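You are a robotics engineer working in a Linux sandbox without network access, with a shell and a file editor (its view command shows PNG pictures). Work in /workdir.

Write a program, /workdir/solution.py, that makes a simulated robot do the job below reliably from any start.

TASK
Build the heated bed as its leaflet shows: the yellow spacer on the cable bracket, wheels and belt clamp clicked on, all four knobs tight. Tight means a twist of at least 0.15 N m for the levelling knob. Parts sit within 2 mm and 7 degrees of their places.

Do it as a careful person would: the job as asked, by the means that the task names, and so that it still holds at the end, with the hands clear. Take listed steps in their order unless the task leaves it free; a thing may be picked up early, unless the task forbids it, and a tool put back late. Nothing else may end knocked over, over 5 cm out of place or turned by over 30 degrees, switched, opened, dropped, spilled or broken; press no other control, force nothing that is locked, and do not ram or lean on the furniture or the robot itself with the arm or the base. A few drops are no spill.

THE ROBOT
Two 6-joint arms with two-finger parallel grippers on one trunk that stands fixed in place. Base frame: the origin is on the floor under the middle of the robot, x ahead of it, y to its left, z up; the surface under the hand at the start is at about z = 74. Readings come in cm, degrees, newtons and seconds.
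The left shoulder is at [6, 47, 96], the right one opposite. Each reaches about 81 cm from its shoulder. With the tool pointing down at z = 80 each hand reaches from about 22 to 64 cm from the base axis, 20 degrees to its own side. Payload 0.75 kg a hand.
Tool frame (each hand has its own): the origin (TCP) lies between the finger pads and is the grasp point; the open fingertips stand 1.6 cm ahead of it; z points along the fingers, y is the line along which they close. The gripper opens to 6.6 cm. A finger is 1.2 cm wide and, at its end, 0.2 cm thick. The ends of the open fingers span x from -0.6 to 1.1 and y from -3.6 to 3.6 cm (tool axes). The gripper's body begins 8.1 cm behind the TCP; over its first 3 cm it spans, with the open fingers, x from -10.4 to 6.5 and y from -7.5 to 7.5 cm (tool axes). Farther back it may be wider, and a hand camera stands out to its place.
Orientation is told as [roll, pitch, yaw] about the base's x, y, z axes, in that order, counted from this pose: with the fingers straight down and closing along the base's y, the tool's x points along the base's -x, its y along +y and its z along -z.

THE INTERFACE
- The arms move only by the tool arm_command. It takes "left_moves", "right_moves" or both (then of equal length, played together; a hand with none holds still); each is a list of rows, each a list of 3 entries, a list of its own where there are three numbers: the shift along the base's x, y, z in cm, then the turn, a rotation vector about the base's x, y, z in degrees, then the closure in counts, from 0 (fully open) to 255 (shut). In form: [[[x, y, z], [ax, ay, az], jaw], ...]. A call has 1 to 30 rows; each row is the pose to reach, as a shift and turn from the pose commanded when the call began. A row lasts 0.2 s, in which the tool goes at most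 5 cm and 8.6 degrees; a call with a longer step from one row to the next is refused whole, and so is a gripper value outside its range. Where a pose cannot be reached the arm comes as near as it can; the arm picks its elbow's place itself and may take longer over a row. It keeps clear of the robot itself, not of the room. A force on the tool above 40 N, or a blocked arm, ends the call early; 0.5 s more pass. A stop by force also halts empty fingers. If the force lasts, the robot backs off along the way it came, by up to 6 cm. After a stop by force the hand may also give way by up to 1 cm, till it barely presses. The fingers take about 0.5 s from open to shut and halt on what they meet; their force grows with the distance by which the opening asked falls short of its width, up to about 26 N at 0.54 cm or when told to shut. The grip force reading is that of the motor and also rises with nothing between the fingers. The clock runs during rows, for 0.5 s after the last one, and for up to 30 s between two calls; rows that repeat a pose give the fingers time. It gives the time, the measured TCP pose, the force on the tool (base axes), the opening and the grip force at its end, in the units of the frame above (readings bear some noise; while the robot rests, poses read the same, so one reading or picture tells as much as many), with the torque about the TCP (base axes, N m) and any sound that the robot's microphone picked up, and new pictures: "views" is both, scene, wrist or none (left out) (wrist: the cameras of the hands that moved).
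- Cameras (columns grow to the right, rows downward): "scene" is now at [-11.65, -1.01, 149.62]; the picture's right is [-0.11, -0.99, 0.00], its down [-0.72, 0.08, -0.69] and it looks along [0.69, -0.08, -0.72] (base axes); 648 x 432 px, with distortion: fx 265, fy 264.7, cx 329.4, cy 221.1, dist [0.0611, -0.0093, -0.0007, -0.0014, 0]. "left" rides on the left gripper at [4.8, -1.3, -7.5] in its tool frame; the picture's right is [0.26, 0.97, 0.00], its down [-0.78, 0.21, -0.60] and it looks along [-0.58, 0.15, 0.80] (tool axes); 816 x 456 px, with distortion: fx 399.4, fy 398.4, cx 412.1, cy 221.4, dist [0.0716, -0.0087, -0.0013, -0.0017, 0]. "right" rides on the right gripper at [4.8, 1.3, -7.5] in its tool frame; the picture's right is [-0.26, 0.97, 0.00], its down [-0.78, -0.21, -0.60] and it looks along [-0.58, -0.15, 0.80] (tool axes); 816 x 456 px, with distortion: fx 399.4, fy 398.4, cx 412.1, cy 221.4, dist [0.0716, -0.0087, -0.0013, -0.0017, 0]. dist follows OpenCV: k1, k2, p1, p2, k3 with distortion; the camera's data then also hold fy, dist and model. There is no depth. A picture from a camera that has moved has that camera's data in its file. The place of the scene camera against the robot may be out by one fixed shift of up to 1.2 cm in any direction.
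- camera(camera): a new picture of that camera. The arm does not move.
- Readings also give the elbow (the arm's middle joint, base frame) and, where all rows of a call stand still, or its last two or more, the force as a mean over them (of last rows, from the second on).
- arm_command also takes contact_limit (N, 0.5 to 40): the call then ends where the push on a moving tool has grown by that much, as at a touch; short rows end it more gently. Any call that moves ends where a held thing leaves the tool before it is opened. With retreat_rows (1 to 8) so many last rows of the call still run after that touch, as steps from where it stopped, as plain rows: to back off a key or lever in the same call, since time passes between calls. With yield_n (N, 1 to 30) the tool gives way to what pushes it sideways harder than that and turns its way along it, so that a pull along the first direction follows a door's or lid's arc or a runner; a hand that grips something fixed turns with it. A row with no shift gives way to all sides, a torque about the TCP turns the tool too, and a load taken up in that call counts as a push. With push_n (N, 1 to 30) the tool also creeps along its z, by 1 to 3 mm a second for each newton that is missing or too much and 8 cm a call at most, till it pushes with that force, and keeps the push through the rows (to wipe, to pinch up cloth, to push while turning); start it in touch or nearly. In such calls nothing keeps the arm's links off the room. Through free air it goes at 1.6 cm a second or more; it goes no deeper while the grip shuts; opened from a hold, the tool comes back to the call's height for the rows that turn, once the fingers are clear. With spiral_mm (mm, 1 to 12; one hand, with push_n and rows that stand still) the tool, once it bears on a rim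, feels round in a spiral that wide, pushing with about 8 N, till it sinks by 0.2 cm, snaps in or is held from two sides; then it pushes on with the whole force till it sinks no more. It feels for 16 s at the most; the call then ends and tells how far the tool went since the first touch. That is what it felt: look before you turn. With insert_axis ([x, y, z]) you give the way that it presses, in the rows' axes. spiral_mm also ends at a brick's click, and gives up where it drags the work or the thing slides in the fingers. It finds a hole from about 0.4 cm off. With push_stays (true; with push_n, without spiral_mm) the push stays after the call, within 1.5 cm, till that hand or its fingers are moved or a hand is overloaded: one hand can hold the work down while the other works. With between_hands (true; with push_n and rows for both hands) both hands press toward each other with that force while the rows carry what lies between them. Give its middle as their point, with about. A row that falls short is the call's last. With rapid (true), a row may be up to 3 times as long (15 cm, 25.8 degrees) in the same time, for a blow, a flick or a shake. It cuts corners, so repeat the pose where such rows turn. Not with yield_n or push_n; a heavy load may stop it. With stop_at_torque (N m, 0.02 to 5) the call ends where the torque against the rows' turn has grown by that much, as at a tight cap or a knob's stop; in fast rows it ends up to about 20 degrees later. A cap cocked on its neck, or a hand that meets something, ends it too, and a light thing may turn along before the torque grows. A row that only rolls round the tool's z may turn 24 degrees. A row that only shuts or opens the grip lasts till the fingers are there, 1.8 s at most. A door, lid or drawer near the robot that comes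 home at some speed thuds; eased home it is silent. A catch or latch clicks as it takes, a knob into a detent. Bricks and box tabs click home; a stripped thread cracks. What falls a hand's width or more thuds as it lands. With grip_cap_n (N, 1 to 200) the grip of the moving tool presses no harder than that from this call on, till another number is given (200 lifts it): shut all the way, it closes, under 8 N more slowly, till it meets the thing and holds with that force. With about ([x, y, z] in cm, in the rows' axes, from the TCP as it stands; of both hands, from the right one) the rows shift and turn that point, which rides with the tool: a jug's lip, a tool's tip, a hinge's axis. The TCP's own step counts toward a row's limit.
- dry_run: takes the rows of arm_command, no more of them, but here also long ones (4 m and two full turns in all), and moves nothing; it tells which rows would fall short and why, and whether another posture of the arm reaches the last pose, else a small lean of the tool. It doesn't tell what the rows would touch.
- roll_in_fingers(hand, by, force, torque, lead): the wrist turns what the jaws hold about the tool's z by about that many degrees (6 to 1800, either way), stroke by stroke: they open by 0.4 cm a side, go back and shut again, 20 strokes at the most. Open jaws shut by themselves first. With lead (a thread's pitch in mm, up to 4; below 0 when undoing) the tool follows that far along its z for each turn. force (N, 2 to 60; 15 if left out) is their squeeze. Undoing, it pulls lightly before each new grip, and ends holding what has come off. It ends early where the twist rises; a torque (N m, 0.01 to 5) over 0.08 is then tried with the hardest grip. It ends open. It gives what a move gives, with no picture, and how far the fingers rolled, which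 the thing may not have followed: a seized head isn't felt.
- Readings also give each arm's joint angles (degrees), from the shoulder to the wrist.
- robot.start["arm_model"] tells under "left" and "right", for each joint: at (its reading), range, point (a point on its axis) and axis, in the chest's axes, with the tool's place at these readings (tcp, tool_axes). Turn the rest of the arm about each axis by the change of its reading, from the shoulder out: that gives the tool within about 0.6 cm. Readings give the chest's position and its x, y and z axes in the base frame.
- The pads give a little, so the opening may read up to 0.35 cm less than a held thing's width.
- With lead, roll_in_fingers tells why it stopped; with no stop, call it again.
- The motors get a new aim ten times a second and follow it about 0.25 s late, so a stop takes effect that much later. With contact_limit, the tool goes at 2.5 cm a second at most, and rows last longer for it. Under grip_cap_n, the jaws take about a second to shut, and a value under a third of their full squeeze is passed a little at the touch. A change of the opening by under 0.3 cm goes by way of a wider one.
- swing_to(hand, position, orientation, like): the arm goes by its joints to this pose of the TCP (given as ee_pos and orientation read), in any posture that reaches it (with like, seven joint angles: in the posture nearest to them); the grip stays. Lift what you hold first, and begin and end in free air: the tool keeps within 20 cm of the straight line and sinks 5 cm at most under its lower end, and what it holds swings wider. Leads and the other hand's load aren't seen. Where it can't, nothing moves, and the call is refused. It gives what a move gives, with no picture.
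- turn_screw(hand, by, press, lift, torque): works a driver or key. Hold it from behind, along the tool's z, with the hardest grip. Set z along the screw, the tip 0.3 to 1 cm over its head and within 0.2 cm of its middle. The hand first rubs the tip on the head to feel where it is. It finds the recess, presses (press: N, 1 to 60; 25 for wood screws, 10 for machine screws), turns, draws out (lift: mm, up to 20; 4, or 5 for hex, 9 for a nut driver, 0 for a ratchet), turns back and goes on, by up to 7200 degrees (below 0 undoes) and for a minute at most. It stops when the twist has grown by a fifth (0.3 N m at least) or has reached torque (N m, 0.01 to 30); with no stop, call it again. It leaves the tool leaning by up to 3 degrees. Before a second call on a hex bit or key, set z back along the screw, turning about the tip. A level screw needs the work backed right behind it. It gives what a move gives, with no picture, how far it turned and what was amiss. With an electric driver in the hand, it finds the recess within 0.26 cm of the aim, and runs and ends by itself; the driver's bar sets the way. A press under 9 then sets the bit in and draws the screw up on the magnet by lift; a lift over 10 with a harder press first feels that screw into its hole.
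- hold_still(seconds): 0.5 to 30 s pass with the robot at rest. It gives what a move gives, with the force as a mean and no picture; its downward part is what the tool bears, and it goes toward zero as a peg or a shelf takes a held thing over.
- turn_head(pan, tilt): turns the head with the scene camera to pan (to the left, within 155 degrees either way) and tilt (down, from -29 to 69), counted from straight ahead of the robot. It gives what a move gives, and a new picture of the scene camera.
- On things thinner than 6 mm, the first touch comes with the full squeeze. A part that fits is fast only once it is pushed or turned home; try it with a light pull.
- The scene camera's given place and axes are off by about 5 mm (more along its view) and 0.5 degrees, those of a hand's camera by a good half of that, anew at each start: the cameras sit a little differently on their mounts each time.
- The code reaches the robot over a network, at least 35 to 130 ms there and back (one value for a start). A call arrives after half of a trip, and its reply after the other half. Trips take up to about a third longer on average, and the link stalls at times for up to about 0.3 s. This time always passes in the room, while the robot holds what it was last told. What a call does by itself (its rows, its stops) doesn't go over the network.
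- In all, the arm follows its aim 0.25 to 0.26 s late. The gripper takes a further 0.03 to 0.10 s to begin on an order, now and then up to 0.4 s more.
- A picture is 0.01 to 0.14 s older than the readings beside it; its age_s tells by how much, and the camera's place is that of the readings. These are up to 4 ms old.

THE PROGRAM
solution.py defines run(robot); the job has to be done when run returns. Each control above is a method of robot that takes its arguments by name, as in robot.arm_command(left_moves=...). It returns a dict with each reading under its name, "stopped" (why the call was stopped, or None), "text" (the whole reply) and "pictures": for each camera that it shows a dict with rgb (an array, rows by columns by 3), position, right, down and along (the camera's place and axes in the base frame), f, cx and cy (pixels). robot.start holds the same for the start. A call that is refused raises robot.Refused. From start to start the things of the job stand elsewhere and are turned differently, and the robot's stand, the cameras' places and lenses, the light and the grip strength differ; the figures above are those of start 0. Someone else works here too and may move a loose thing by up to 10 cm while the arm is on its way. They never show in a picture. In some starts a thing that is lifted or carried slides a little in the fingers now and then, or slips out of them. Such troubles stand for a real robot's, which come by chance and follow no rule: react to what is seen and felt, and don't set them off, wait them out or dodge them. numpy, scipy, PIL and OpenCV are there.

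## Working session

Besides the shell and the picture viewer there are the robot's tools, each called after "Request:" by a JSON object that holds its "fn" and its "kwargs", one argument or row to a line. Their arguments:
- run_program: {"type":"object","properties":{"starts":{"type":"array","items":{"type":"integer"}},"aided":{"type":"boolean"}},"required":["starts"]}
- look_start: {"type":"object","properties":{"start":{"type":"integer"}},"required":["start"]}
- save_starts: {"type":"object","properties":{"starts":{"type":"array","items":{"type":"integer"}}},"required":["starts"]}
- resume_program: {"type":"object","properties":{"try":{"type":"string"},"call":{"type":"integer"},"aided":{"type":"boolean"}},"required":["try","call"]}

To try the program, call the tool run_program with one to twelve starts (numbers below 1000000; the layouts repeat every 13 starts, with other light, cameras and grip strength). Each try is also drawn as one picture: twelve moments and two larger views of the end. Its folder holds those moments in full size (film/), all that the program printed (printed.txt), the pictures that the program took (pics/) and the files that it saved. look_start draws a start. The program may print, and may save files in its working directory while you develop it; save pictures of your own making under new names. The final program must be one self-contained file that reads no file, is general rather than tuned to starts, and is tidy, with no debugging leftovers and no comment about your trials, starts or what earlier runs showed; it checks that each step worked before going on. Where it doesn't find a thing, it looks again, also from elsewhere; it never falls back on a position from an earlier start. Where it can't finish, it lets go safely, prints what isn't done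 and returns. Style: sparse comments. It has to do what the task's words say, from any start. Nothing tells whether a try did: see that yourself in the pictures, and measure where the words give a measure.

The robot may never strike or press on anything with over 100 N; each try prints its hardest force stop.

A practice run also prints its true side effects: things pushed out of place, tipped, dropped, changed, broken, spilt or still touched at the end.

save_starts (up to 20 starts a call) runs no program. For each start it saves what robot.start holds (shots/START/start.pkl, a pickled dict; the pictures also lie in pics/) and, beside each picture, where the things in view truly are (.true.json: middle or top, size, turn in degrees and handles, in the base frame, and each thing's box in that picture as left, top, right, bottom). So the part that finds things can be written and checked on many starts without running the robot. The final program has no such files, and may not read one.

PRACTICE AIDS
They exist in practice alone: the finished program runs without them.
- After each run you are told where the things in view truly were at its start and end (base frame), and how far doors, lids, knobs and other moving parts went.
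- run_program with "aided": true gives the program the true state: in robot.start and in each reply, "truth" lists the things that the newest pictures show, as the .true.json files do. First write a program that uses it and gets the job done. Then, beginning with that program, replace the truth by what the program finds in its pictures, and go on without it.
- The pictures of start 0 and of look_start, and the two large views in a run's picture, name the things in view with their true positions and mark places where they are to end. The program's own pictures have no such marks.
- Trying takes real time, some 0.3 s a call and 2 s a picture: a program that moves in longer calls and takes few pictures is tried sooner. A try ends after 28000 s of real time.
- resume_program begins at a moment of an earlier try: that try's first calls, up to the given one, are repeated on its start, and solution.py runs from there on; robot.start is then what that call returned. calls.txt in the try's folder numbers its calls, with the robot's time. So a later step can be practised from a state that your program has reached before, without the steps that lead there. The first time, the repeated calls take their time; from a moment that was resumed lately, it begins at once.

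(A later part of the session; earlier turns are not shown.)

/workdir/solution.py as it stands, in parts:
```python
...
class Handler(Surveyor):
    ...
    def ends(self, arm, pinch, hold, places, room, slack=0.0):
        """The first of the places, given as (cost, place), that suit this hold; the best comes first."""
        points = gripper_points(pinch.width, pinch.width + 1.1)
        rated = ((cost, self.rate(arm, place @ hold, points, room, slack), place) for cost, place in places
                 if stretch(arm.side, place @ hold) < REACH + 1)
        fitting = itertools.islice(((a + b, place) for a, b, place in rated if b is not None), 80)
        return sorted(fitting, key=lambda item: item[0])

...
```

Request:
{"fn": "run_program", "kwargs": {
  "starts": [98,99,100,101,102,103,104,105,106,107,108,109]
}}

```text
start 98: the program ran to its end; ended at 1827 s after 937 calls; force stops 0; side effects: none; picture: runs/038_start98/film.png
truly, at the start (base frame, cm): heated bed plate middle [44.0, -9.0, 75.8], turned -90.0 degrees; cable bracket middle [62.4, 6.7, 74.7], turned -19.0 degrees; short bed spacer middle [63.2, -20.9, 74.7], turned -103.0 degrees; tall bed spacer middle [64.5, -30.3, 74.9], turned 61.0 degrees; tall bed spacer middle [49.2, -40.1, 74.9], turned 157.0 degrees; tall bed spacer middle [60.4, -3.8, 74.9], turned 147.0 degrees; bed carriage middle [55.1, 19.3, 76.5], turned 26.0 degrees; rail wheel middle [66.3, -14.3, 74.5], turned 71.0 degrees; rail wheel middle [65.1, -39.4, 74.5], turned 164.0 degrees; rail wheel middle [49.6, -24.5, 74.5], turned 103.0 degrees; rail wheel middle [42.2, -35.9, 74.5], turned -150.0 degrees; belt clamp middle [56.1, -37.0, 74.7], turned 145.0 degrees; levelling knob middle [27.7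, -25.2, 74.7], turned 98.0 degrees; levelling knob middle [38.4, -27.1, 74.7], turned -76.0 degrees; levelling knob middle [55.7, -28.3, 74.7], turned -159.0 degrees; levelling knob middle [33.0, -40.7, 74.7], turned 58.0 degrees
truly, at the end (base frame, cm): heated bed plate middle [35.3, -1.5, 75.8], turned -90.0 degrees; cable bracket middle [45.7, 5.6, 75.0], turned -90.0 degrees; bed carriage middle [35.3, -1.4, 77.1], turned -90.0 degrees; rail wheel middle [31.3, -4.5, 77.7], turned 98.0 degrees; rail wheel middle [31.3, 1.7, 77.7], turned -151.0 degrees; rail wheel middle [39.3, -4.5, 77.7], turned 118.0 degrees; rail wheel middle [39.3, 1.7, 77.7], turned -134.0 degrees; belt clamp middle [35.3, -1.4, 77.2], turned 91.0 degrees; levelling knob middle [43.8, 7.1, 77.2], turned -78.0 degrees; levelling knob middle [43.9, -9.9, 77.2], turned -109.0 degrees; levelling knob middle [26.9, -10.0, 77.2], turned -120.0 degrees; levelling knob middle [26.8, 7.0, 77.2], turned 90.0 degrees; white lead middle [37.4, 50.5, 74.3]; green lead middle [37.4, 39.0, 74.3]; white plug middle [48.3, 52.9, 74.5], turned -90.0 degrees; white plug middle [48.3, 48.1, 74.5], turned -90.0 degrees
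Trouble: the fingers missed the bracket
The bed is built.

start 99: the program ran to its end; ended at 1712 s after 902 calls; force stops 0; side effects: none; picture: runs/038_start99/film.png
truly, at the start (base frame, cm): heated bed plate middle [44.0, 1.0, 75.8], turned -90.0 degrees; cable bracket middle [64.5, 30.6, 74.7], turned -28.0 degrees; short bed spacer middle [37.0, -33.3, 74.7], turned 147.0 degrees; tall bed spacer middle [43.2, -19.9, 74.9], turned -126.0 degrees; tall bed spacer middle [55.3, -24.0, 74.9], turned 125.0 degrees; tall bed spacer middle [50.6, -30.1, 74.9], turned 58.0 degrees; bed carriage middle [39.0, 29.7, 76.8], turned -159.0 degrees; rail wheel middle [56.2, -15.4, 74.5], turned -76.0 degrees; rail wheel middle [63.6, 4.7, 74.5], turned 14.0 degrees; rail wheel middle [51.0, -16.2, 74.5], turned -31.0 degrees; rail wheel middle [59.4, -7.8, 74.5], turned 67.0 degrees; belt clamp middle [64.2, -28.0, 74.7], turned 24.0 degrees; levelling knob middle [28.1, -11.3, 74.7], turned -84.0 degrees; levelling knob middle [42.7, -25.8, 74.7], turned -93.0 degrees; levelling knob middle [31.2, -23.1, 74.7], turned -114.0 degrees; levelling knob middle [28.8, -31.6, 74.7], turned 54.0 degrees
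truly, at the end (base frame, cm): heated bed plate middle [38.6, 3.1, 75.8], turned -101.0 degrees; cable bracket middle [50.2, 7.8, 75.0], turned -102.0 degrees; bed carriage middle [38.6, 3.1, 77.1], turned 79.0 degrees; rail wheel middle [43.1, 5.4, 77.7], turned -59.0 degrees; rail wheel middle [35.3, 6.9, 77.7], turned -101.0 degrees; rail wheel middle [41.9, -0.7, 77.7], turned -13.0 degrees; rail wheel middle [34.1, 0.9, 77.7], turned 85.0 degrees; belt clamp middle [38.6, 3.1, 77.2], turned 78.0 degrees; levelling knob middle [45.3, -7.0, 77.2], turned -151.0 degrees; levelling knob middle [32.0, 13.1, 77.2], turned -51.0 degrees; levelling knob middle [48.7, 9.7, 77.2], turned -115.0 degrees; levelling knob middle [28.6, -3.6, 77.2], turned 25.0 degrees; green lead middle [37.4, 49.0, 74.3]; white lead middle [37.4, 60.5, 74.3]; new hotend middle [15.8, -68.2, 76.4], turned -180.0 degrees; green plug middle [48.3, 51.4, 74.5], turned -90.0 degrees
The bed is built.

start 100: the program ran to its end; ended at 1707 s after 1129 calls; force stops 0; side effects: none; picture: runs/038_start100/film.png
truly, at the start (base frame, cm): heated bed plate middle [39.0, -4.0, 75.8], turned -90.0 degrees; cable bracket middle [57.9, 15.4, 74.7], turned 124.0 degrees; short bed spacer middle [22.3, -37.9, 74.7], turned 143.0 degrees; tall bed spacer middle [60.4, -20.1, 74.9], turned 19.0 degrees; tall bed spacer middle [36.4, -29.5, 74.9], turned 8.0 degrees; tall bed spacer middle [55.3, -27.2, 74.9], turned 63.0 degrees; bed carriage middle [39.4, 24.1, 76.4], turned 83.0 degrees; rail wheel middle [58.9, -32.0, 74.5], turned -84.0 degrees; rail wheel middle [35.5, -20.4, 74.5], turned -138.0 degrees; rail wheel middle [55.7, -2.8, 74.5], turned 38.0 degrees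; rail wheel middle [54.9, -8.3, 74.5], turned 57.0 degrees; belt clamp middle [52.7, -21.1, 74.7], turned -73.0 degrees; levelling knob middle [22.7, -14.8, 74.7], turned -172.0 degrees; levelling knob middle [44.5, -31.2, 74.7], turned -172.0 degrees; levelling knob middle [27.9, -31.4, 74.7], turned -50.0 degrees; levelling knob middle [43.3, -21.5, 74.7], turned 165.0 degrees
truly, at the end (base frame, cm): heated bed plate middle [35.8, -1.6, 75.8], turned -87.0 degrees; cable bracket middle [45.9, 5.9, 75.0], turned -87.0 degrees; bed carriage middle [35.8, -1.5, 77.1], turned 93.0 degrees; rail wheel middle [40.0, -4.4, 77.7], turned -51.0 degrees; rail wheel middle [39.7, 1.8, 77.7], turned -119.0 degrees; rail wheel middle [32.0, -4.8, 77.7], turned -138.0 degrees; rail wheel middle [31.7, 1.4, 77.7], turned 75.0 degrees; belt clamp middle [35.8, -1.5, 77.2], turned -87.0 degrees; levelling knob middle [27.8, -10.5, 77.2], turned -123.0 degrees; levelling knob middle [44.7, -9.6, 77.2], turned 177.0 degrees; levelling knob middle [26.9, 6.5, 77.2], turned 0.0 degrees; levelling knob middle [43.9, 7.4, 77.2], turned 49.0 degrees; white lead middle [32.4, 55.5, 74.3]; green lead middle [32.4, 44.0, 74.3]; white plug middle [43.3, 53.1, 74.5], turned -90.0 degrees; green plug middle [43.3, 46.4, 74.5], turned -90.0 degrees
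The bed is built.

start 101: the program ran to its end; ended at 1671 s after 851 calls; force stops 0; side effects: none; picture: runs/038_start101/film.png
truly, at the start (base frame, cm): heated bed plate middle [40.4, -4.1, 75.8], turned 86.0 degrees; cable bracket middle [62.3, 4.3, 74.7], turned -165.0 degrees; short bed spacer middle [57.2, -18.2, 74.7], turned -94.0 degrees; tall bed spacer middle [62.5, -12.1, 74.9], turned 103.0 degrees; tall bed spacer middle [29.7, -24.1, 74.9], turned 138.0 degrees; tall bed spacer middle [46.2, -38.2, 74.9], turned -36.0 degrees; bed carriage middle [52.6, 22.5, 76.0], turned 93.0 degrees; rail wheel middle [35.9, -25.6, 74.5], turned -14.0 degrees; rail wheel middle [47.2, -43.4, 74.5], turned -95.0 degrees; rail wheel middle [29.7, -39.2, 74.5], turned 159.0 degrees; rail wheel middle [50.5, -33.6, 74.5], turned -40.0 degrees; belt clamp middle [70.4, -35.7, 74.7], turned 129.0 degrees; levelling knob middle [45.1, -27.2, 74.7], turned -114.0 degrees; levelling knob middle [35.8, -35.2, 74.7], turned -71.0 degrees; levelling knob middle [63.5, -20.6, 74.7], turned 149.0 degrees; levelling knob middle [55.4, -40.9, 74.7], turned -97.0 degrees
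truly, at the end (base frame, cm): heated bed plate middle [38.2, -2.2, 75.8], turned 82.0 degrees; cable bracket middle [26.9, -7.6, 75.0], turned 82.0 degrees; bed carriage middle [38.1, -2.2, 77.1], turned 82.0 degrees; rail wheel middle [33.7, -4.7, 77.7], turned 9.0 degrees; rail wheel middle [34.6, 1.5, 77.7], turned -43.0 degrees; rail wheel middle [41.7, -5.8, 77.7], turned -164.0 degrees; rail wheel middle [42.5, 0.3, 77.7], turned -3.0 degrees; belt clamp middle [38.1, -2.2, 77.2], turned 82.0 degrees; levelling knob middle [47.8, 5.0, 77.2], turned 114.0 degrees; levelling knob middle [31.0, 7.5, 77.2], turned 172.0 degrees; levelling knob middle [28.5, -9.4, 77.2], turned -174.0 degrees; levelling knob middle [45.4, -11.8, 77.2], turned -130.0 degrees; white lead middle [37.4, 50.5, 74.3]; green lead middle [37.4, 39.0, 74.3]; white plug middle [48.3, 52.9, 74.5], turned -90.0 degrees; white plug middle [48.3, 48.1, 74.5], turned -90.0 degrees
The bed is built.

start 102: the program ran to its end; ended at 1690 s after 883 calls; force stops 0; side effects: none; picture: runs/038_start102/film.png
truly, at the start (base frame, cm): heated bed plate middle [44.0, -4.0, 75.8], turned -90.0 degrees; cable bracket middle [57.5, 16.9, 74.7], turned 57.0 degrees; short bed spacer middle [59.7, -33.7, 74.7], turned -74.0 degrees; tall bed spacer middle [52.9, -29.5, 74.9], turned -2.0 degrees; tall bed spacer middle [59.6, -5.6, 74.9], turned -145.0 degrees; tall bed spacer middle [27.3, -4.7, 74.9], turned 79.0 degrees; bed carriage middle [42.7, 25.3, 76.8], turned -14.0 degrees; rail wheel middle [46.4, -36.0, 74.5], turned -87.0 degrees; rail wheel middle [32.3, -36.2, 74.5], turned -165.0 degrees; rail wheel middle [62.0, -17.2, 74.5], turned 63.0 degrees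; rail wheel middle [42.5, -22.2, 74.5], turned -20.0 degrees; belt clamp middle [63.3, -29.0, 74.7], turned 69.0 degrees; levelling knob middle [31.0, -27.2, 74.7], turned 96.0 degrees; levelling knob middle [25.0, -13.1, 74.7], turned 61.0 degrees; levelling knob middle [55.2, -21.6, 74.7], turned 16.0 degrees; levelling knob middle [39.0, -31.2, 74.7], turned -90.0 degrees
truly, at the end (base frame, cm): heated bed plate middle [37.7, 0.3, 75.8], turned -97.0 degrees; cable bracket middle [48.8, 6.1, 75.0], turned -97.0 degrees; bed carriage middle [37.6, 0.4, 77.1], turned -97.0 degrees; rail wheel middle [41.2, -3.2, 77.7], turned -68.0 degrees; rail wheel middle [33.3, -2.2, 77.7], turned -133.0 degrees; rail wheel middle [34.0, 3.9, 77.7], turned 86.0 degrees; rail wheel middle [41.9, 3.0, 77.7], turned 2.0 degrees; belt clamp middle [37.6, 0.4, 77.2], turned 83.0 degrees; levelling knob middle [28.2, -7.1, 77.2], turned 51.0 degrees; levelling knob middle [47.1, 7.8, 77.2], turned -83.0 degrees; levelling knob middle [45.1, -9.1, 77.2], turned -14.0 degrees; levelling knob middle [30.2, 9.8, 77.2], turned 162.0 degrees; white lead middle [37.4, 55.5, 74.3]; green lead middle [37.4, 44.0, 74.3]; new hotend middle [15.8, -73.2, 76.4], turned -180.0 degrees; white plug middle [48.3, 53.1, 74.5], turned -90.0 degrees
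The bed is built.

start 103: the program ran to its end; ended at 1782 s after 913 calls; force stops 0; side effects: none; picture: runs/038_start103/film.png
truly, at the start (base frame, cm): heated bed plate middle [44.0, 1.0, 75.8], turned -90.0 degrees; cable bracket middle [64.2, 5.3, 74.7], turned -167.0 degrees; short bed spacer middle [65.9, -28.7, 74.7], turned 9.0 degrees; tall bed spacer middle [57.5, -28.2, 74.9], turned 79.0 degrees; tall bed spacer middle [29.8, -29.0, 74.9], turned -164.0 degrees; tall bed spacer middle [36.8, -28.4, 74.9], turned -8.0 degrees; bed carriage middle [39.5, 28.9, 76.6], turned 85.0 degrees; rail wheel middle [64.2, 15.4, 74.5], turned -78.0 degrees; rail wheel middle [63.2, -12.3, 74.5], turned 47.0 degrees; rail wheel middle [65.8, -19.7, 74.5], turned 165.0 degrees; rail wheel middle [49.0, -16.9, 74.5], turned -58.0 degrees; belt clamp middle [53.0, -31.0, 74.7], turned -161.0 degrees; levelling knob middle [26.9, -11.7, 74.7], turned -164.0 degrees; levelling knob middle [27.2, 0.7, 74.7], turned -150.0 degrees; levelling knob middle [44.3, -24.9, 74.7], turned 63.0 degrees; levelling knob middle [42.9, -32.8, 74.7], turned -162.0 degrees
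truly, at the end (base frame, cm): heated bed plate middle [37.5, 2.8, 75.8], turned -103.0 degrees; cable bracket middle [49.2, 7.4, 75.0], turned -103.0 degrees; bed carriage middle [37.4, 2.9, 77.1], turned 77.0 degrees; rail wheel middle [42.0, 5.0, 77.7], turned -89.0 degrees; rail wheel middle [34.2, 6.8, 77.7], turned 70.0 degrees; rail wheel middle [32.8, 0.7, 77.7], turned -161.0 degrees; rail wheel middle [40.6, -1.0, 77.7], turned -57.0 degrees; belt clamp middle [37.4, 2.9, 77.2], turned -103.0 degrees; levelling knob middle [43.9, -7.3, 77.2], turned 161.0 degrees; levelling knob middle [47.6, 9.3, 77.2], turned 64.0 degrees; levelling knob middle [31.1, 13.0, 77.2], turned -49.0 degrees; levelling knob middle [27.3, -3.6, 77.2], turned 158.0 degrees; green lead middle [37.4, 49.0, 74.3]; white lead middle [37.4, 60.5, 74.3]; new hotend middle [15.8, -68.2, 76.4], turned -180.0 degrees; hotend rest middle [13.0, -67.5, 75.2], turned 180.0 degrees
The bed is built.

start 104: the program ran to its end; ended at 1453 s after 770 calls; force stops 0; side effects: none; picture: runs/038_start104/film.png
truly, at the start (base frame, cm): heated bed plate middle [36.0, 4.5, 75.8], turned -91.0 degrees; cable bracket middle [53.1, 14.9, 74.7], turned -87.0 degrees; short bed spacer middle [57.4, 9.3, 74.7], turned -109.0 degrees; tall bed spacer middle [60.5, -21.3, 74.9], turned -31.0 degrees; tall bed spacer middle [52.4, 4.3, 74.9], turned 23.0 degrees; tall bed spacer middle [47.5, -18.6, 74.9], turned -135.0 degrees; bed carriage middle [44.9, 32.7, 76.2], turned -95.0 degrees; rail wheel middle [43.4, -12.3, 74.5], turned -124.0 degrees; rail wheel middle [34.3, -12.8, 74.5], turned 86.0 degrees; rail wheel middle [49.9, -24.7, 74.5], turned -108.0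 degrees; rail wheel middle [43.2, -26.3, 74.5], turned -156.0 degrees; belt clamp middle [54.5, -28.5, 74.7], turned -38.0 degrees; levelling knob middle [26.0, -23.7, 74.7], turned -173.0 degrees; levelling knob middle [24.5, -33.2, 74.7], turned 155.0 degrees; levelling knob middle [60.3, -7.2, 74.7], turned 77.0 degrees; levelling knob middle [37.8, -37.1, 74.7], turned -100.0 degrees
truly, at the end (base frame, cm): heated bed plate middle [35.5, 5.7, 75.8], turned -98.0 degrees; cable bracket middle [46.8, 11.2, 75.0], turned -98.0 degrees; bed carriage middle [35.5, 5.8, 77.1], turned -98.0 degrees; rail wheel middle [32.0, 9.4, 77.7], turned -117.0 degrees; rail wheel middle [39.1, 2.2, 77.7], turned 93.0 degrees; rail wheel middle [39.9, 8.3, 77.7], turned 124.0 degrees; rail wheel middle [31.1, 3.3, 77.7], turned -133.0 degrees; belt clamp middle [35.5, 5.8, 77.2], turned -98.0 degrees; levelling knob middle [42.7, -3.9, 77.2], turned 102.0 degrees; levelling knob middle [25.9, -1.5, 77.2], turned -143.0 degrees; levelling knob middle [28.3, 15.4, 77.2], turned 133.0 degrees; levelling knob middle [45.1, 13.0, 77.2], turned 159.0 degrees; green lead middle [32.4, 49.0, 74.3]; white lead middle [32.4, 60.5, 74.3]; green plug middle [43.3, 51.4, 74.5], turned -90.0 degrees; green plug middle [43.3, 46.6, 74.5], turned -90.0 degrees
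The bed is built.

start 105: the program ran to its end; ended at 1614 s after 847 calls; force stops 0; side effects: none; picture: runs/038_start105/film.png
truly, at the start (base frame, cm): heated bed plate middle [39.9, -0.9, 75.8], turned -92.0 degrees; cable bracket middle [59.4, 18.6, 74.7], turned -22.0 degrees; short bed spacer middle [62.6, -17.3, 74.7], turned -178.0 degrees; tall bed spacer middle [60.8, -12.6, 74.9], turned 35.0 degrees; tall bed spacer middle [49.2, -20.9, 74.9], turned -75.0 degrees; tall bed spacer middle [49.9, -28.2, 74.9], turned 167.0 degrees; bed carriage middle [41.4, 27.9, 76.4], turned 77.0 degrees; rail wheel middle [23.7, -4.6, 74.5], turned -8.0 degrees; rail wheel middle [41.2, -29.0, 74.5], turned 65.0 degrees; rail wheel middle [63.5, -23.9, 74.5], turned -21.0 degrees; rail wheel middle [45.6, -34.4, 74.5], turned 99.0 degrees; belt clamp middle [37.6, -22.2, 74.7], turned -159.0 degrees; levelling knob middle [23.8, -19.3, 74.7], turned -105.0 degrees; levelling knob middle [25.8, -28.9, 74.7], turned -66.0 degrees; levelling knob middle [34.4, -34.0, 74.7], turned -98.0 degrees; levelling knob middle [57.0, -25.6, 74.7], turned -58.0 degrees
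truly, at the end (base frame, cm): heated bed plate middle [38.8, -1.0, 75.8], turned -100.0 degrees; cable bracket middle [50.3, 4.0, 75.0], turned -101.0 degrees; bed carriage middle [38.9, -1.0, 77.1], turned -101.0 degrees; rail wheel middle [43.4, 1.3, 77.7], turned -33.0 degrees; rail wheel middle [42.2, -4.7, 77.7], turned 70.0 degrees; rail wheel middle [34.4, -3.3, 77.7], turned 14.0 degrees; rail wheel middle [35.5, 2.8, 77.7], turned 134.0 degrees; belt clamp middle [38.9, -1.0, 77.2], turned 80.0 degrees; levelling knob middle [48.7, 5.9, 77.2], turned 123.0 degrees; levelling knob middle [45.7, -10.9, 77.2], turned -104.0 degrees; levelling knob middle [32.0, 8.9, 77.2], turned 166.0 degrees; levelling knob middle [28.9, -7.8, 77.2], turned -15.0 degrees; green lead middle [32.4, 49.0, 74.3]; white lead middle [32.4, 60.5, 74.3]; green plug middle [43.3, 51.4, 74.5], turned -90.0 degrees; green plug middle [43.3, 46.6, 74.5], turned -90.0 degrees
Trouble: the fingers missed knob 1
The bed is built.

start 106: the program ran to its end; ended at 1637 s after 858 calls; force stops 0; side effects: none; picture: runs/038_start106/film.png
truly, at the start (base frame, cm): heated bed plate middle [42.4, 3.1, 75.8], turned -97.0 degrees; cable bracket middle [60.1, 13.2, 74.7], turned -170.0 degrees; short bed spacer middle [35.5, -25.7, 74.7], turned 27.0 degrees; tall bed spacer middle [61.5, -21.0, 74.9], turned 123.0 degrees; tall bed spacer middle [48.7, -15.7, 74.9], turned -102.0 degrees; tall bed spacer middle [62.2, -15.5, 74.9], turned 62.0 degrees; bed carriage middle [45.9, 28.8, 75.0], turned -178.0 degrees; rail wheel middle [57.0, -19.4, 74.5], turned 29.0 degrees; rail wheel middle [25.2, -22.7, 74.5], turned 127.0 degrees; rail wheel middle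 [60.1, -9.7, 74.5], turned 78.0 degrees; rail wheel middle [49.6, -32.3, 74.5], turned -29.0 degrees; belt clamp middle [59.6, 4.4, 74.7], turned -49.0 degrees; levelling knob middle [36.6, -32.6, 74.7], turned 60.0 degrees; levelling knob middle [41.0, -17.1, 74.7], turned 95.0 degrees; levelling knob middle [48.9, -23.0, 74.7], turned 60.0 degrees; levelling knob middle [71.0, -23.2, 74.7], turned 169.0 degrees
truly, at the end (base frame, cm): heated bed plate middle [38.9, 0.4, 75.8], turned -104.0 degrees; cable bracket middle [50.6, 4.6, 75.0], turned -104.0 degrees; bed carriage middle [38.8, 0.5, 77.1], turned 76.0 degrees; rail wheel middle [43.5, 2.5, 77.7], turned 45.0 degrees; rail wheel middle [41.9, -3.5, 77.7], turned 114.0 degrees; rail wheel middle [35.7, 4.4, 77.7], turned 107.0 degrees; rail wheel middle [34.2, -1.6, 77.7], turned 1.0 degrees; belt clamp middle [38.8, 0.5, 77.2], turned -104.0 degrees; levelling knob middle [28.5, -5.8, 77.2], turned 55.0 degrees; levelling knob middle [49.2, 6.5, 77.2], turned -61.0 degrees; levelling knob middle [45.0, -9.9, 77.2], turned 6.0 degrees; levelling knob middle [32.7, 10.7, 77.2], turned 160.0 degrees; green lead middle [37.4, 49.0, 74.3]; white lead middle [37.4, 60.5, 74.3]; new hotend middle [15.8, -68.2, 76.4], turned -180.0 degrees; hotend rest middle [13.0, -67.5, 75.2], turned 180.0 degrees
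The bed is built.

start 107: the program ran to its end; ended at 1859 s after 917 calls; force stops 0; side effects: none; picture: runs/038_start107/film.png
truly, at the start (base frame, cm): heated bed plate middle [45.4, 5.2, 75.8], turned -83.0 degrees; cable bracket middle [54.0, 30.9, 74.7], turned 91.0 degrees; short bed spacer middle [55.6, -35.4, 74.7], turned 107.0 degrees; tall bed spacer middle [56.9, -23.8, 74.9], turned -48.0 degrees; tall bed spacer middle [39.8, -33.3, 74.9], turned -142.0 degrees; tall bed spacer middle [62.0, 0.8, 74.9], turned 118.0 degrees; bed carriage middle [40.8, 34.3, 76.5], turned 120.0 degrees; rail wheel middle [67.4, -21.2, 74.5], turned -56.0 degrees; rail wheel middle [50.9, -31.3, 74.5], turned -98.0 degrees; rail wheel middle [62.9, -18.9, 74.5], turned 169.0 degrees; rail wheel middle [27.3, -14.6, 74.5], turned 165.0 degrees; belt clamp middle [52.0, -25.5, 74.7], turned 51.0 degrees; levelling knob middle [49.3, -17.1, 74.7], turned 146.0 degrees; levelling knob middle [27.4, -31.4, 74.7], turned 168.0 degrees; levelling knob middle [45.2, -25.9, 74.7], turned 102.0 degrees; levelling knob middle [36.2, -26.5, 74.7], turned -103.0 degrees
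truly, at the end (base frame, cm): heated bed plate middle [36.4, 0.2, 75.8], turned -90.0 degrees; cable bracket middle [46.8, 7.3, 75.0], turned -89.0 degrees; bed carriage middle [36.4, 0.3, 77.1], turned 90.0 degrees; rail wheel middle [32.4, 3.3, 77.7], turned -12.0 degrees; rail wheel middle [40.4, -2.8, 77.7], turned -66.0 degrees; rail wheel middle [32.4, -2.9, 77.7], turned 80.0 degrees; rail wheel middle [40.4, 3.4, 77.7], turned 151.0 degrees; belt clamp middle [36.4, 0.3, 77.2], turned 90.0 degrees; levelling knob middle [44.8, 8.8, 77.2], turned 17.0 degrees; levelling knob middle [27.8, 8.7, 77.2], turned 53.0 degrees; levelling knob middle [28.0, -8.3, 77.2], turned 72.0 degrees; levelling knob middle [45.0, -8.2, 77.2], turned -127.0 degrees; green lead middle [37.4, 49.0, 74.3]; white lead middle [37.4, 60.5, 74.3]; new hotend middle [15.8, -68.2, 76.4], turned -180.0 degrees; hotend rest middle [13.0, -67.5, 75.2], turned -180.0 degrees
The bed is built.

start 108: the program ran to its end; ended at 1737 s after 927 calls; force stops 0; side effects: none; picture: runs/038_start108/film.png
truly, at the start (base frame, cm): heated bed plate middle [40.0, 5.0, 75.8], turned -87.0 degrees; cable bracket middle [57.8, 25.9, 74.7], turned -100.0 degrees; short bed spacer middle [59.3, -18.8, 74.7], turned -122.0 degrees; tall bed spacer middle [57.1, -0.1, 74.9], turned -177.0 degrees; tall bed spacer middle [60.6, -24.1, 74.9], turned 1.0 degrees; tall bed spacer middle [31.3, -30.8, 74.9], turned 91.0 degrees; bed carriage middle [51.8, 29.9, 75.9], turned 96.0 degrees; rail wheel middle [51.5, -26.4, 74.5], turned -92.0 degrees; rail wheel middle [30.4, -26.1, 74.5], turned 99.0 degrees; rail wheel middle [30.2, -17.8, 74.5], turned 9.0 degrees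; rail wheel middle [32.2, -11.8, 74.5], turned -177.0 degrees; belt clamp middle [36.4, -31.0, 74.7], turned 96.0 degrees; levelling knob middle [59.9, -12.7, 74.7], turned 52.0 degrees; levelling knob middle [41.7, -21.9, 74.7], turned 46.0 degrees; levelling knob middle [46.4, -13.5, 74.7], turned -65.0 degrees; levelling knob middle [44.3, -30.2, 74.7], turned 67.0 degrees
truly, at the end (base frame, cm): heated bed plate middle [38.2, 2.1, 75.8], turned -94.0 degrees; cable bracket middle [49.2, 8.3, 75.0], turned -94.0 degrees; bed carriage middle [38.3, 2.1, 77.1], turned 86.0 degrees; rail wheel middle [42.5, 4.9, 77.7], turned -66.0 degrees; rail wheel middle [42.0, -1.3, 77.7], turned 109.0 degrees; rail wheel middle [34.0, -0.7, 77.7], turned 20.0 degrees; rail wheel middle [34.5, 5.5, 77.7], turned 149.0 degrees; belt clamp middle [38.3, 2.1, 77.2], turned -94.0 degrees; levelling knob middle [30.4, 11.1, 77.2], turned 75.0 degrees; levelling knob middle [47.3, 9.9, 77.2], turned -77.0 degrees; levelling knob middle [46.1, -7.0, 77.2], turned -100.0 degrees; levelling knob middle [29.2, -5.8, 77.2], turned 64.0 degrees; green lead middle [37.4, 49.0, 74.3]; white lead middle [37.4, 60.5, 74.3]; new hotend middle [15.8, -68.2, 76.4], turned -180.0 degrees; hotend rest middle [13.0, -67.5, 75.2], turned 180.0 degrees
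The bed is built.

start 109: the program ran to its end; ended at 1773 s after 856 calls; force stops 0; side effects: none; picture: runs/038_start109/film.png
truly, at the start (base frame, cm): heated bed plate middle [38.3, 0.8, 75.8], turned -171.0 degrees; cable bracket middle [62.0, 22.4, 74.7], turned 107.0 degrees; short bed spacer middle [61.7, -14.5, 74.7], turned -88.0 degrees; tall bed spacer middle [62.2, -11.0, 74.9], turned -180.0 degrees; tall bed spacer middle [33.6, -16.7, 74.9], turned 140.0 degrees; tall bed spacer middle [52.4, -31.6, 74.9], turned -112.0 degrees; bed carriage middle [43.8, 29.8, 76.7], turned 115.0 degrees; rail wheel middle [61.9, 6.3, 74.5], turned 65.0 degrees; rail wheel middle [42.3, -33.7, 74.5], turned 127.0 degrees; rail wheel middle [45.4, -17.2, 74.5], turned 143.0 degrees; rail wheel middle [46.6, -23.9, 74.5], turned 13.0 degrees; belt clamp middle [37.0, -38.7, 74.7], turned 48.0 degrees; levelling knob middle [56.9, -4.9, 74.7], turned -121.0 degrees; levelling knob middle [29.6, -33.0, 74.7], turned -118.0 degrees; levelling knob middle [55.9, -20.0, 74.7], turned -70.0 degrees; levelling knob middle [35.0, -21.8, 74.7], turned 179.0 degrees
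truly, at the end (base frame, cm): heated bed plate middle [36.7, 0.5, 75.8], turned -173.0 degrees; cable bracket middle [44.9, -9.0, 75.0], turned -173.0 degrees; tall bed spacer middle [27.1, 7.8, 75.2], turned -171.0 degrees; bed carriage middle [36.7, 0.5, 77.1], turned -173.0 degrees; rail wheel middle [33.1, 4.0, 77.7], turned 44.0 degrees; rail wheel middle [34.1, -3.9, 77.7], turned 164.0 degrees; rail wheel middle [39.2, 4.8, 77.7], turned 164.0 degrees; rail wheel middle [40.2, -3.1, 77.7], turned 35.0 degrees; belt clamp middle [36.7, 0.5, 77.2], turned -173.0 degrees; levelling knob middle [27.2, 7.8, 77.2], turned -115.0 degrees; levelling knob middle [29.3, -9.1, 77.2], turned -114.0 degrees; levelling knob middle [44.0, 10.0, 77.2], turned -147.0 degrees; levelling knob middle [46.2, -6.9, 77.2], turned 114.0 degrees; white lead middle [37.4, 55.5, 74.3]; green lead middle [37.4, 44.0, 74.3]; white plug middle [48.3, 53.1, 74.5], turned -90.0 degrees
The bed is built.
```

```bash
cd /workdir; cmp solution.py dev/old/final_038.py && cmp solution.py runs/038_start109/solution.py && echo same; grep -n "^SCREWS\|^PINS\|^AXLES\|^WHEEL\|^BRACKET\|^POSTS\|^STUDS" solution.py | cut -c1-150
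cat > /tmp/m.py <<'E'
import numpy as np
R={
98:((35.3,-1.5,-90),(45.7,5.6,-90),(35.3,-1.4,-90),(35.3,-1.4,91),[(31.3,-4.5),(31.3,1.7),(39.3,-4.5),(39.3,1.7)],[(43.8,7.1),(43.9,-9.9),(26.9,-10.0),(26.8,7.0)]),
99:((38.6,3.1,-101),(50.2,7.8,-102),(38.6,3.1,79),(38.6,3.1,78),[(43.1,5.4),(35.3,6.9),(41.9,-.7),(34.1,.9)],[(45.3,-7),(32,13.1),(48.7,9.7),(28.6,-3.6)]),
100:((35.8,-1.6,-87),(45.9,5.9,-87),(35.8,-1.5,93),(35.8,-1.5,-87),[(40,-4.4),(39.7,1.8),(32,-4.8),(31.7,1.4)],[(27.8,-10.5),(44.7,-9.6),(26.9,6.5),(43.9,7.4)]),
101:((38.2,-2.2,82),(26.9,-7.6,82),(38.1,-2.2,82),(38.1,-2.2,82),[(33.7,-4.7),(34.6,1.5),(41.7,-5.8),(42.5,.3)],[(47.8,5),(31,7.5),(28.5,-9.4),(45.4,-11.8)]),
102:((37.7,.3,-97),(48.8,6.1,-97),(37.6,.4,-97),(37.6,.4,83),[(41.2,-3.2),(33.3,-2.2),(34,3.9),(41.9,3)],[(28.2,-7.1),(47.1,7.8),(45.1,-9.1),(30.2,9.8)]),
103:((37.5,2.8,-103),(49.2,7.4,-103),(37.4,2.9,77),(37.4,2.9,-103),[(42,5),(34.2,6.8),(32.8,.7),(40.6,-1)],[(43.9,-7.3),(47.6,9.3),(31.1,13),(27.3,-3.6)]),
104:((35.5,5.7,-98),(46.8,11.2,-98),(35.5,5.8,-98),(35.5,5.8,-98),[(32,9.4),(39.1,2.2),(39.9,8.3),(31.1,3.3)],[(42.7,-3.9),(25.9,-1.5),(28.3,15.4),(45.1,13)]),
105:((38.8,-1,-100),(50.3,4,-101),(38.9,-1,-101),(38.9,-1,80),[(43.4,1.3),(42.2,-4.7),(34.4,-3.3),(35.5,2.8)],[(48.7,5.9),(45.7,-10.9),(32,8.9),(28.9,-7.8)]),
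106:((38.9,.4,-104),(50.6,4.6,-104),(38.8,.5,76),(38.8,.5,-104),[(43.5,2.5),(41.9,-3.5),(35.7,4.4),(34.2,-1.6)],[(28.5,-5.8),(49.2,6.5),(45,-9.9),(32.7,10.7)]),
107:((36.4,.2,-90),(46.8,7.3,-89),(36.4,.3,90),(36.4,.3,90),[(32.4,3.3),(40.4,-2.8),(32.4,-2.9),(40.4,3.4)],[(44.8,8.8),(27.8,8.7),(28,-8.3),(45,-8.2)]),
108:((38.2,2.1,-94),(49.2,8.3,-94),(38.3,2.1,86),(38.3,2.1,-94),[(42.5,4.9),(42,-1.3),(34,-.7),(34.5,5.5)],[(30.4,11.1),(47.3,9.9),(46.1,-7),(29.2,-5.8)]),
109:((36.7,.5,-173),(44.9,-9,-173),(36.7,.5,-173),(36.7,.5,-173),[(33.1,4),(34.1,-3.9),(39.2,4.8),(40.2,-3.1)],[(27.2,7.8),(29.3,-9.1),(44,10),(46.2,-6.9)])}
for s,(p,b,c,cl,W,K) in R.items():
    def loc(q,f):
        a=np.radians(f[2]);d=np.array(q[:2])-f[:2];return np.array([np.cos(a)*d[0]+np.sin(a)*d[1],-np.sin(a)*d[0]+np.cos(a)*d[1]])
    ang=lambda a:abs((a+90)%180-90)
    print(s,'bracket',loc(b,p).round(2),abs(b[2]-p[2]),'carr',np.hypot(*loc(c,p)).round(2),ang(c[2]-p[2]),'clamp',np.hypot(*loc(cl,c)).round(2),ang(cl[2]-c[2]),'wheel',max(np.hypot(*(abs(loc(w,c))-[3.1,4])) for w in W).round(2),'knob',max(np.hypot(*(abs(loc(k,p))-8.5)) for k in K).round(2))
E
python3 /tmp/m.py
python3 - <<'E'
import cv2,glob,numpy as np
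T=[]
for s in range(98,110):
    f=sorted(glob.glob(f'/workdir/runs/038_start{s}/film/11_*'))[0];im=cv2.imread(f);h,w=im.shape[:2]
    c=cv2.resize(im[int(h*.38):int(h*.82),int(w*.33):int(w*.70)],(400,316),interpolation=cv2.INTER_CUBIC);cv2.putText(c,str(s),(5,25),0,.8,(0,255,255),2);T.append(c)
cv2.imwrite('/tmp/ends.png',np.vstack([np.hstack(T[i:i+4]) for i in (0,4,8)]))
T=[]
for s in range(98,110):
    fs=sorted(f for f in glob.glob(f'/workdir/runs/038_start{s}/pics/*.png') if 'scene' not in f)
    c=cv2.resize(cv2.imread(fs[-1]),(400,224),interpolation=cv2.INTER_AREA);cv2.putText(c,str(s),(5,25),0,.8,(0,255,255),2);T.append(c)
cv2.imwrite('/tmp/ends2.png',np.vstack([np.hstack(T[i:i+4]) for i in (0,4,8)]))
E
for s in $(seq 98 109); do echo $s $(grep -ci "left the tool\|thud\|crack" runs/038_start$s/calls.txt); done; head -3 runs/038_start98/calls.txt | cut -c1-250
```

```text
same
285:SCREWS = np.array([(-8.5, 8.5), (8.5, 8.5), (8.5, -8.5), (-8.5, -8.5)])
286:STUDS = np.array([(-3.1, 4.0), (3.1, 4.0), (3.1, -4.0), (-3.1, -4.0)])
484:BRACKET = Kind("bracket", bracket_shape(), 360, 25,
489:WHEEL = Kind("wheel", wheel_shape(), 0, 15, Pinch(2.35, ALL_ROUND, (0, 0, 0.35)))
98 bracket [-7.1 10.4] 0 carr 0.1 0 clamp 0.0 1 wheel 0.0 knob 0.14
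99 bracket [-6.83 10.49] 1 carr 0.0 0 clamp 0.0 1 wheel 0.08 knob 0.18
100 bracket [-6.96 10.48] 0 carr 0.1 0 clamp 0.0 0 wheel 0.07 knob 0.09
101 bracket [-6.92 10.44] 0 carr 0.1 0 clamp 0.0 0 wheel 0.08 knob 0.11
102 bracket [-7.11 10.31] 0 carr 0.14 0 clamp 0.0 0 wheel 0.06 knob 0.12
103 bracket [-7.11 10.37] 0 carr 0.14 0 clamp 0.0 0 wheel 0.08 knob 0.16
104 bracket [-7.02 10.42] 0 carr 0.1 0 clamp 0.0 0 wheel 0.08 knob 0.11
105 bracket [-6.92 10.46] 1 carr 0.1 1 clamp 0.0 1 wheel 0.11 knob 0.11
106 bracket [-6.91 10.34] 0 carr 0.14 0 clamp 0.0 0 wheel 0.08 knob 0.1
107 bracket [-7.1 10.4] 1 carr 0.1 0 clamp 0.0 0 wheel 0.1 knob 0.14
108 bracket [-6.95 10.54] 0 carr 0.1 0 clamp 0.0 0 wheel 0.09 knob 0.11
109 bracket [-6.98 10.43] 0 carr 0.0 0 clamp 0.0 0 wheel 0.1 knob 0.13
98 0
99 0
100 0
101 0
102 0
103 0
104 0
105 0
106 0
107 0
108 0
109 0
1 4.0 s arm_command
2 6.2 s arm_command
3 7.3 s turn_head
```

View /tmp/ends.png

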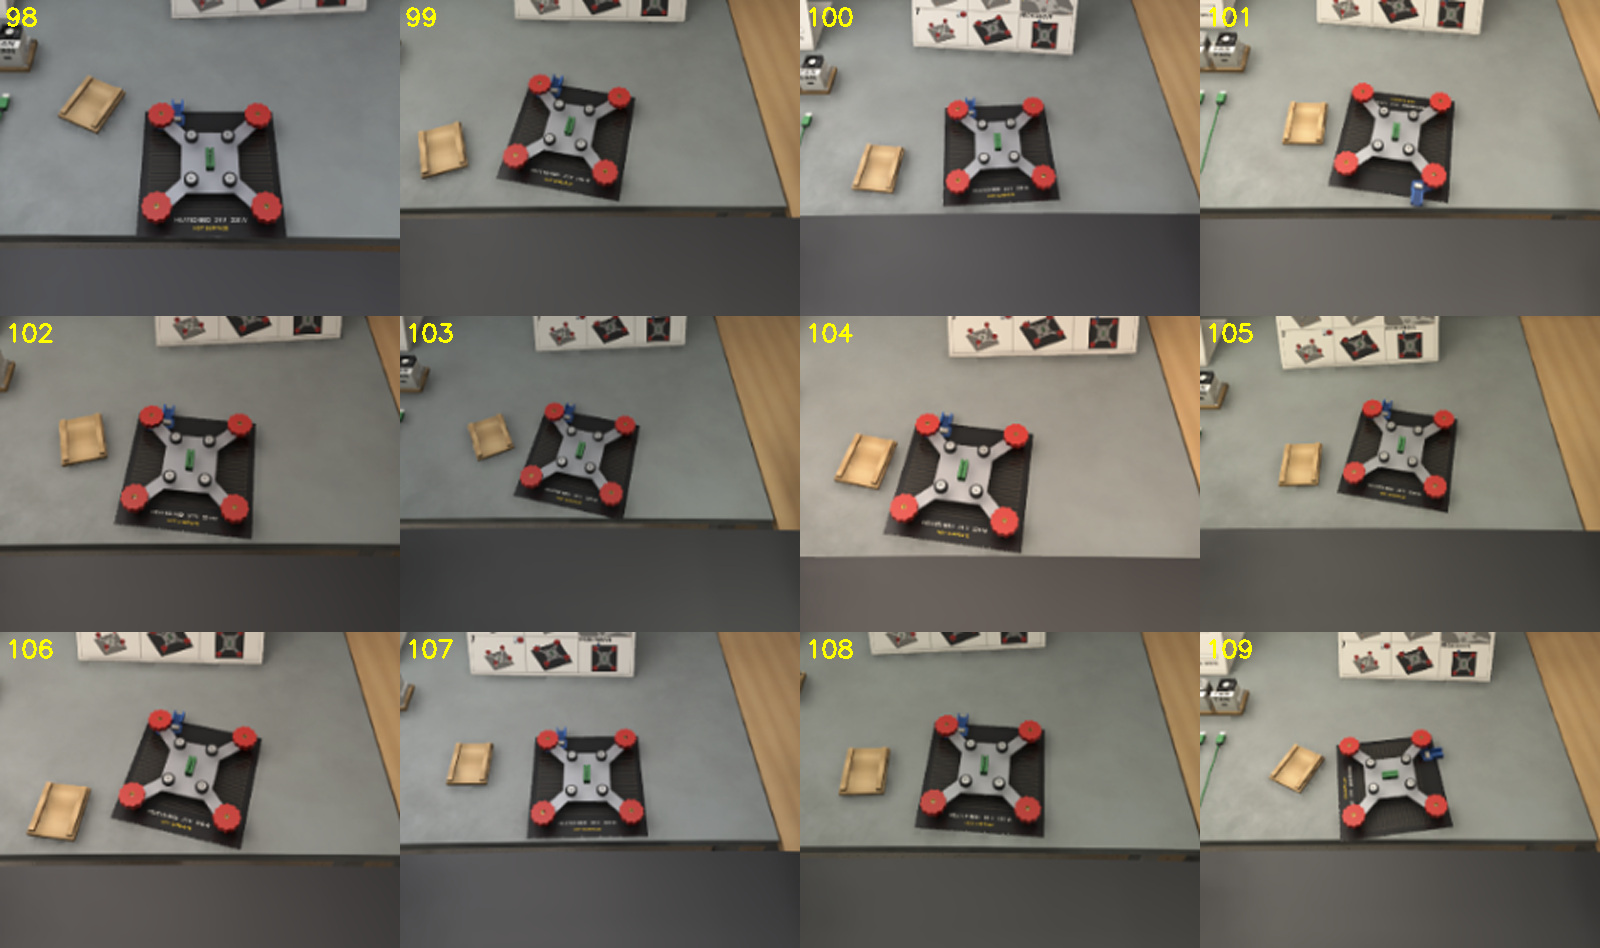

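```bash
cd /workdir; python3 - <<'E'
import cv2,glob,numpy as np
T=[]
for s in range(98,110):
    fs=sorted((f for f in glob.glob(f'/workdir/runs/038_start{s}/pics/*.png') if 'scene' not in f),key=lambda f:int(f.split('/')[-1].split('_')[0]))
    pick=None
    for f in fs:
        im=cv2.imread(f);h=cv2.cvtColor(im,cv2.COLOR_BGR2HSV)
        y=cv2.inRange(h,(21,150,110),(34,255,255));b=cv2.inRange(h,(100,120,60),(118,255,255))
        y=cv2.morphologyEx(y,cv2.MORPH_OPEN,np.ones((5,5),np.uint8))&cv2.dilate(cv2.morphologyEx(b,cv2.MORPH_OPEN,np.ones((5,5),np.uint8)),np.ones((41,41),np.uint8))
        if (y>0).sum()>250 and (b>0).sum()>900: pick=(f,im,np.argwhere(y).mean(0).astype(int))
    c=np.zeros((300,300,3),np.uint8)
    if pick:
        f,im,(r,q)=pick;c=cv2.resize(cv2.copyMakeBorder(im,110,110,110,110,0)[r:r+220,q:q+220],(300,300))
    cv2.putText(c,f"{s} {pick[0].split('/')[-1][:4] if pick else ''}",(5,25),0,.7,(0,255,255),2);T.append(c)
cv2.imwrite('/tmp/y.png',np.vstack([np.hstack(T[i:i+4]) for i in (0,4,8)]))
E
cmp solution.py dev/old/final_038.py && echo final-in-place
```

```text
final-in-place
```

View /tmp/y.png

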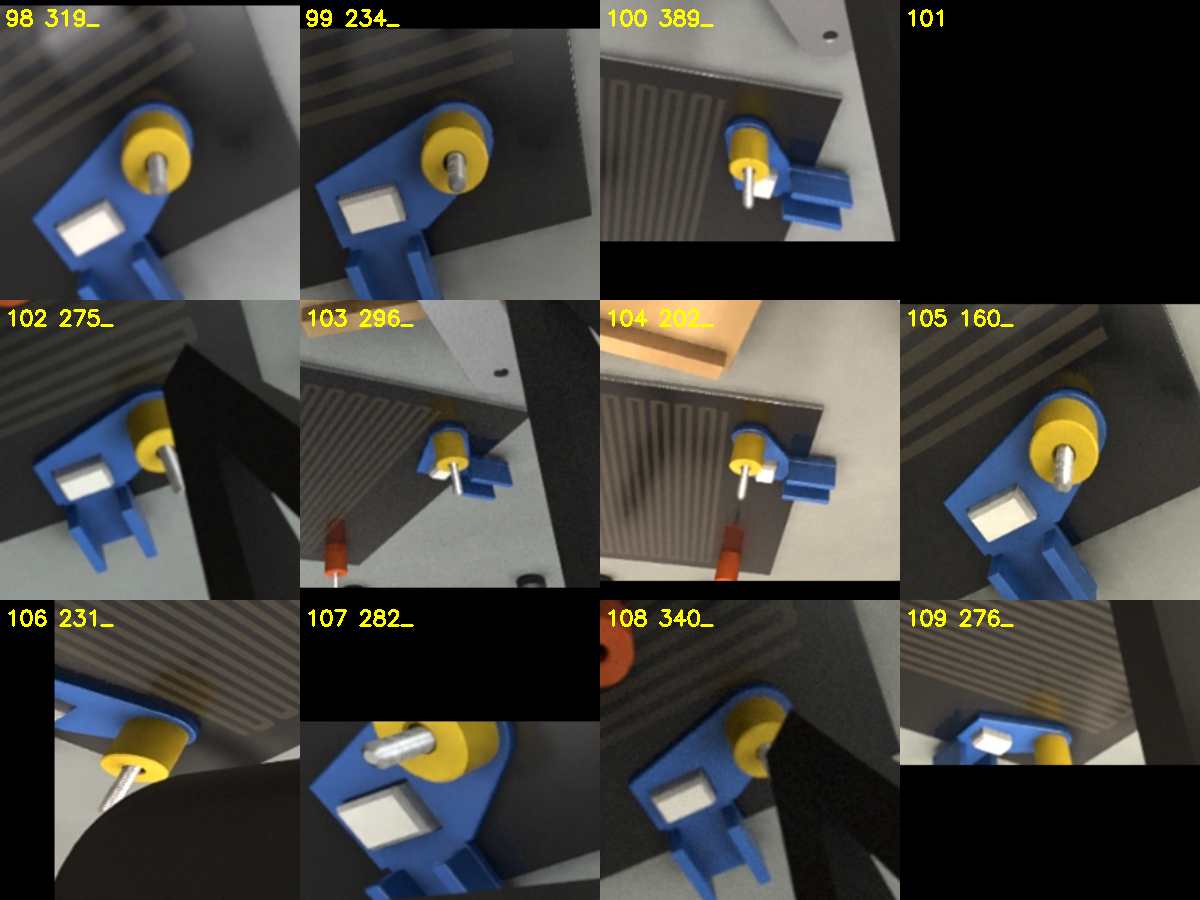

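```bash
cd /workdir; python3 - <<'E'
import cv2,glob,numpy as np
fs=sorted((f for f in glob.glob('/workdir/runs/038_start101/pics/*.png') if 'scene' not in f),key=lambda f:int(f.split('/')[-1].split('_')[0]))
P=[]
for f in fs:
    im=cv2.imread(f);h=cv2.cvtColor(im,cv2.COLOR_BGR2HSV)
    y=cv2.inRange(h,(19,100,80),(38,255,255));b=cv2.inRange(h,(95,70,40),(122,255,255))
    y=cv2.morphologyEx(y,cv2.MORPH_OPEN,np.ones((5,5),np.uint8))&cv2.dilate(cv2.morphologyEx(b,cv2.MORPH_OPEN,np.ones((3,3),np.uint8)),np.ones((41,41),np.uint8))
    if (y>0).sum()>80: P.append((f,im,np.argwhere(y).mean(0).astype(int)))
T=[]
for f,im,(r,q) in P[-8:]:
    c=cv2.resize(cv2.copyMakeBorder(im,110,110,110,110,0)[r:r+220,q:q+220],(300,300));cv2.putText(c,f.split('/')[-1][:4],(5,25),0,.7,(0,255,255),2);T.append(c)
T+=[np.zeros((300,300,3),np.uint8)]*(8-len(T))
cv2.imwrite('/tmp/y.png',np.vstack([np.hstack(T[:4]),np.hstack(T[4:])]))
E
```

```text
(no output)
```

View /tmp/y.png

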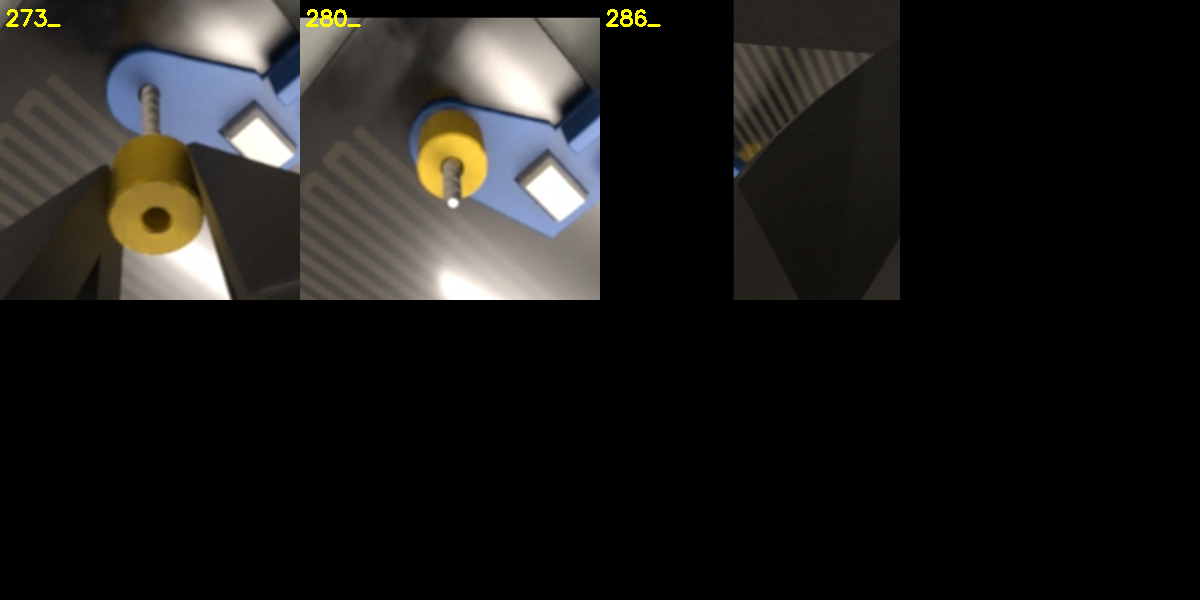

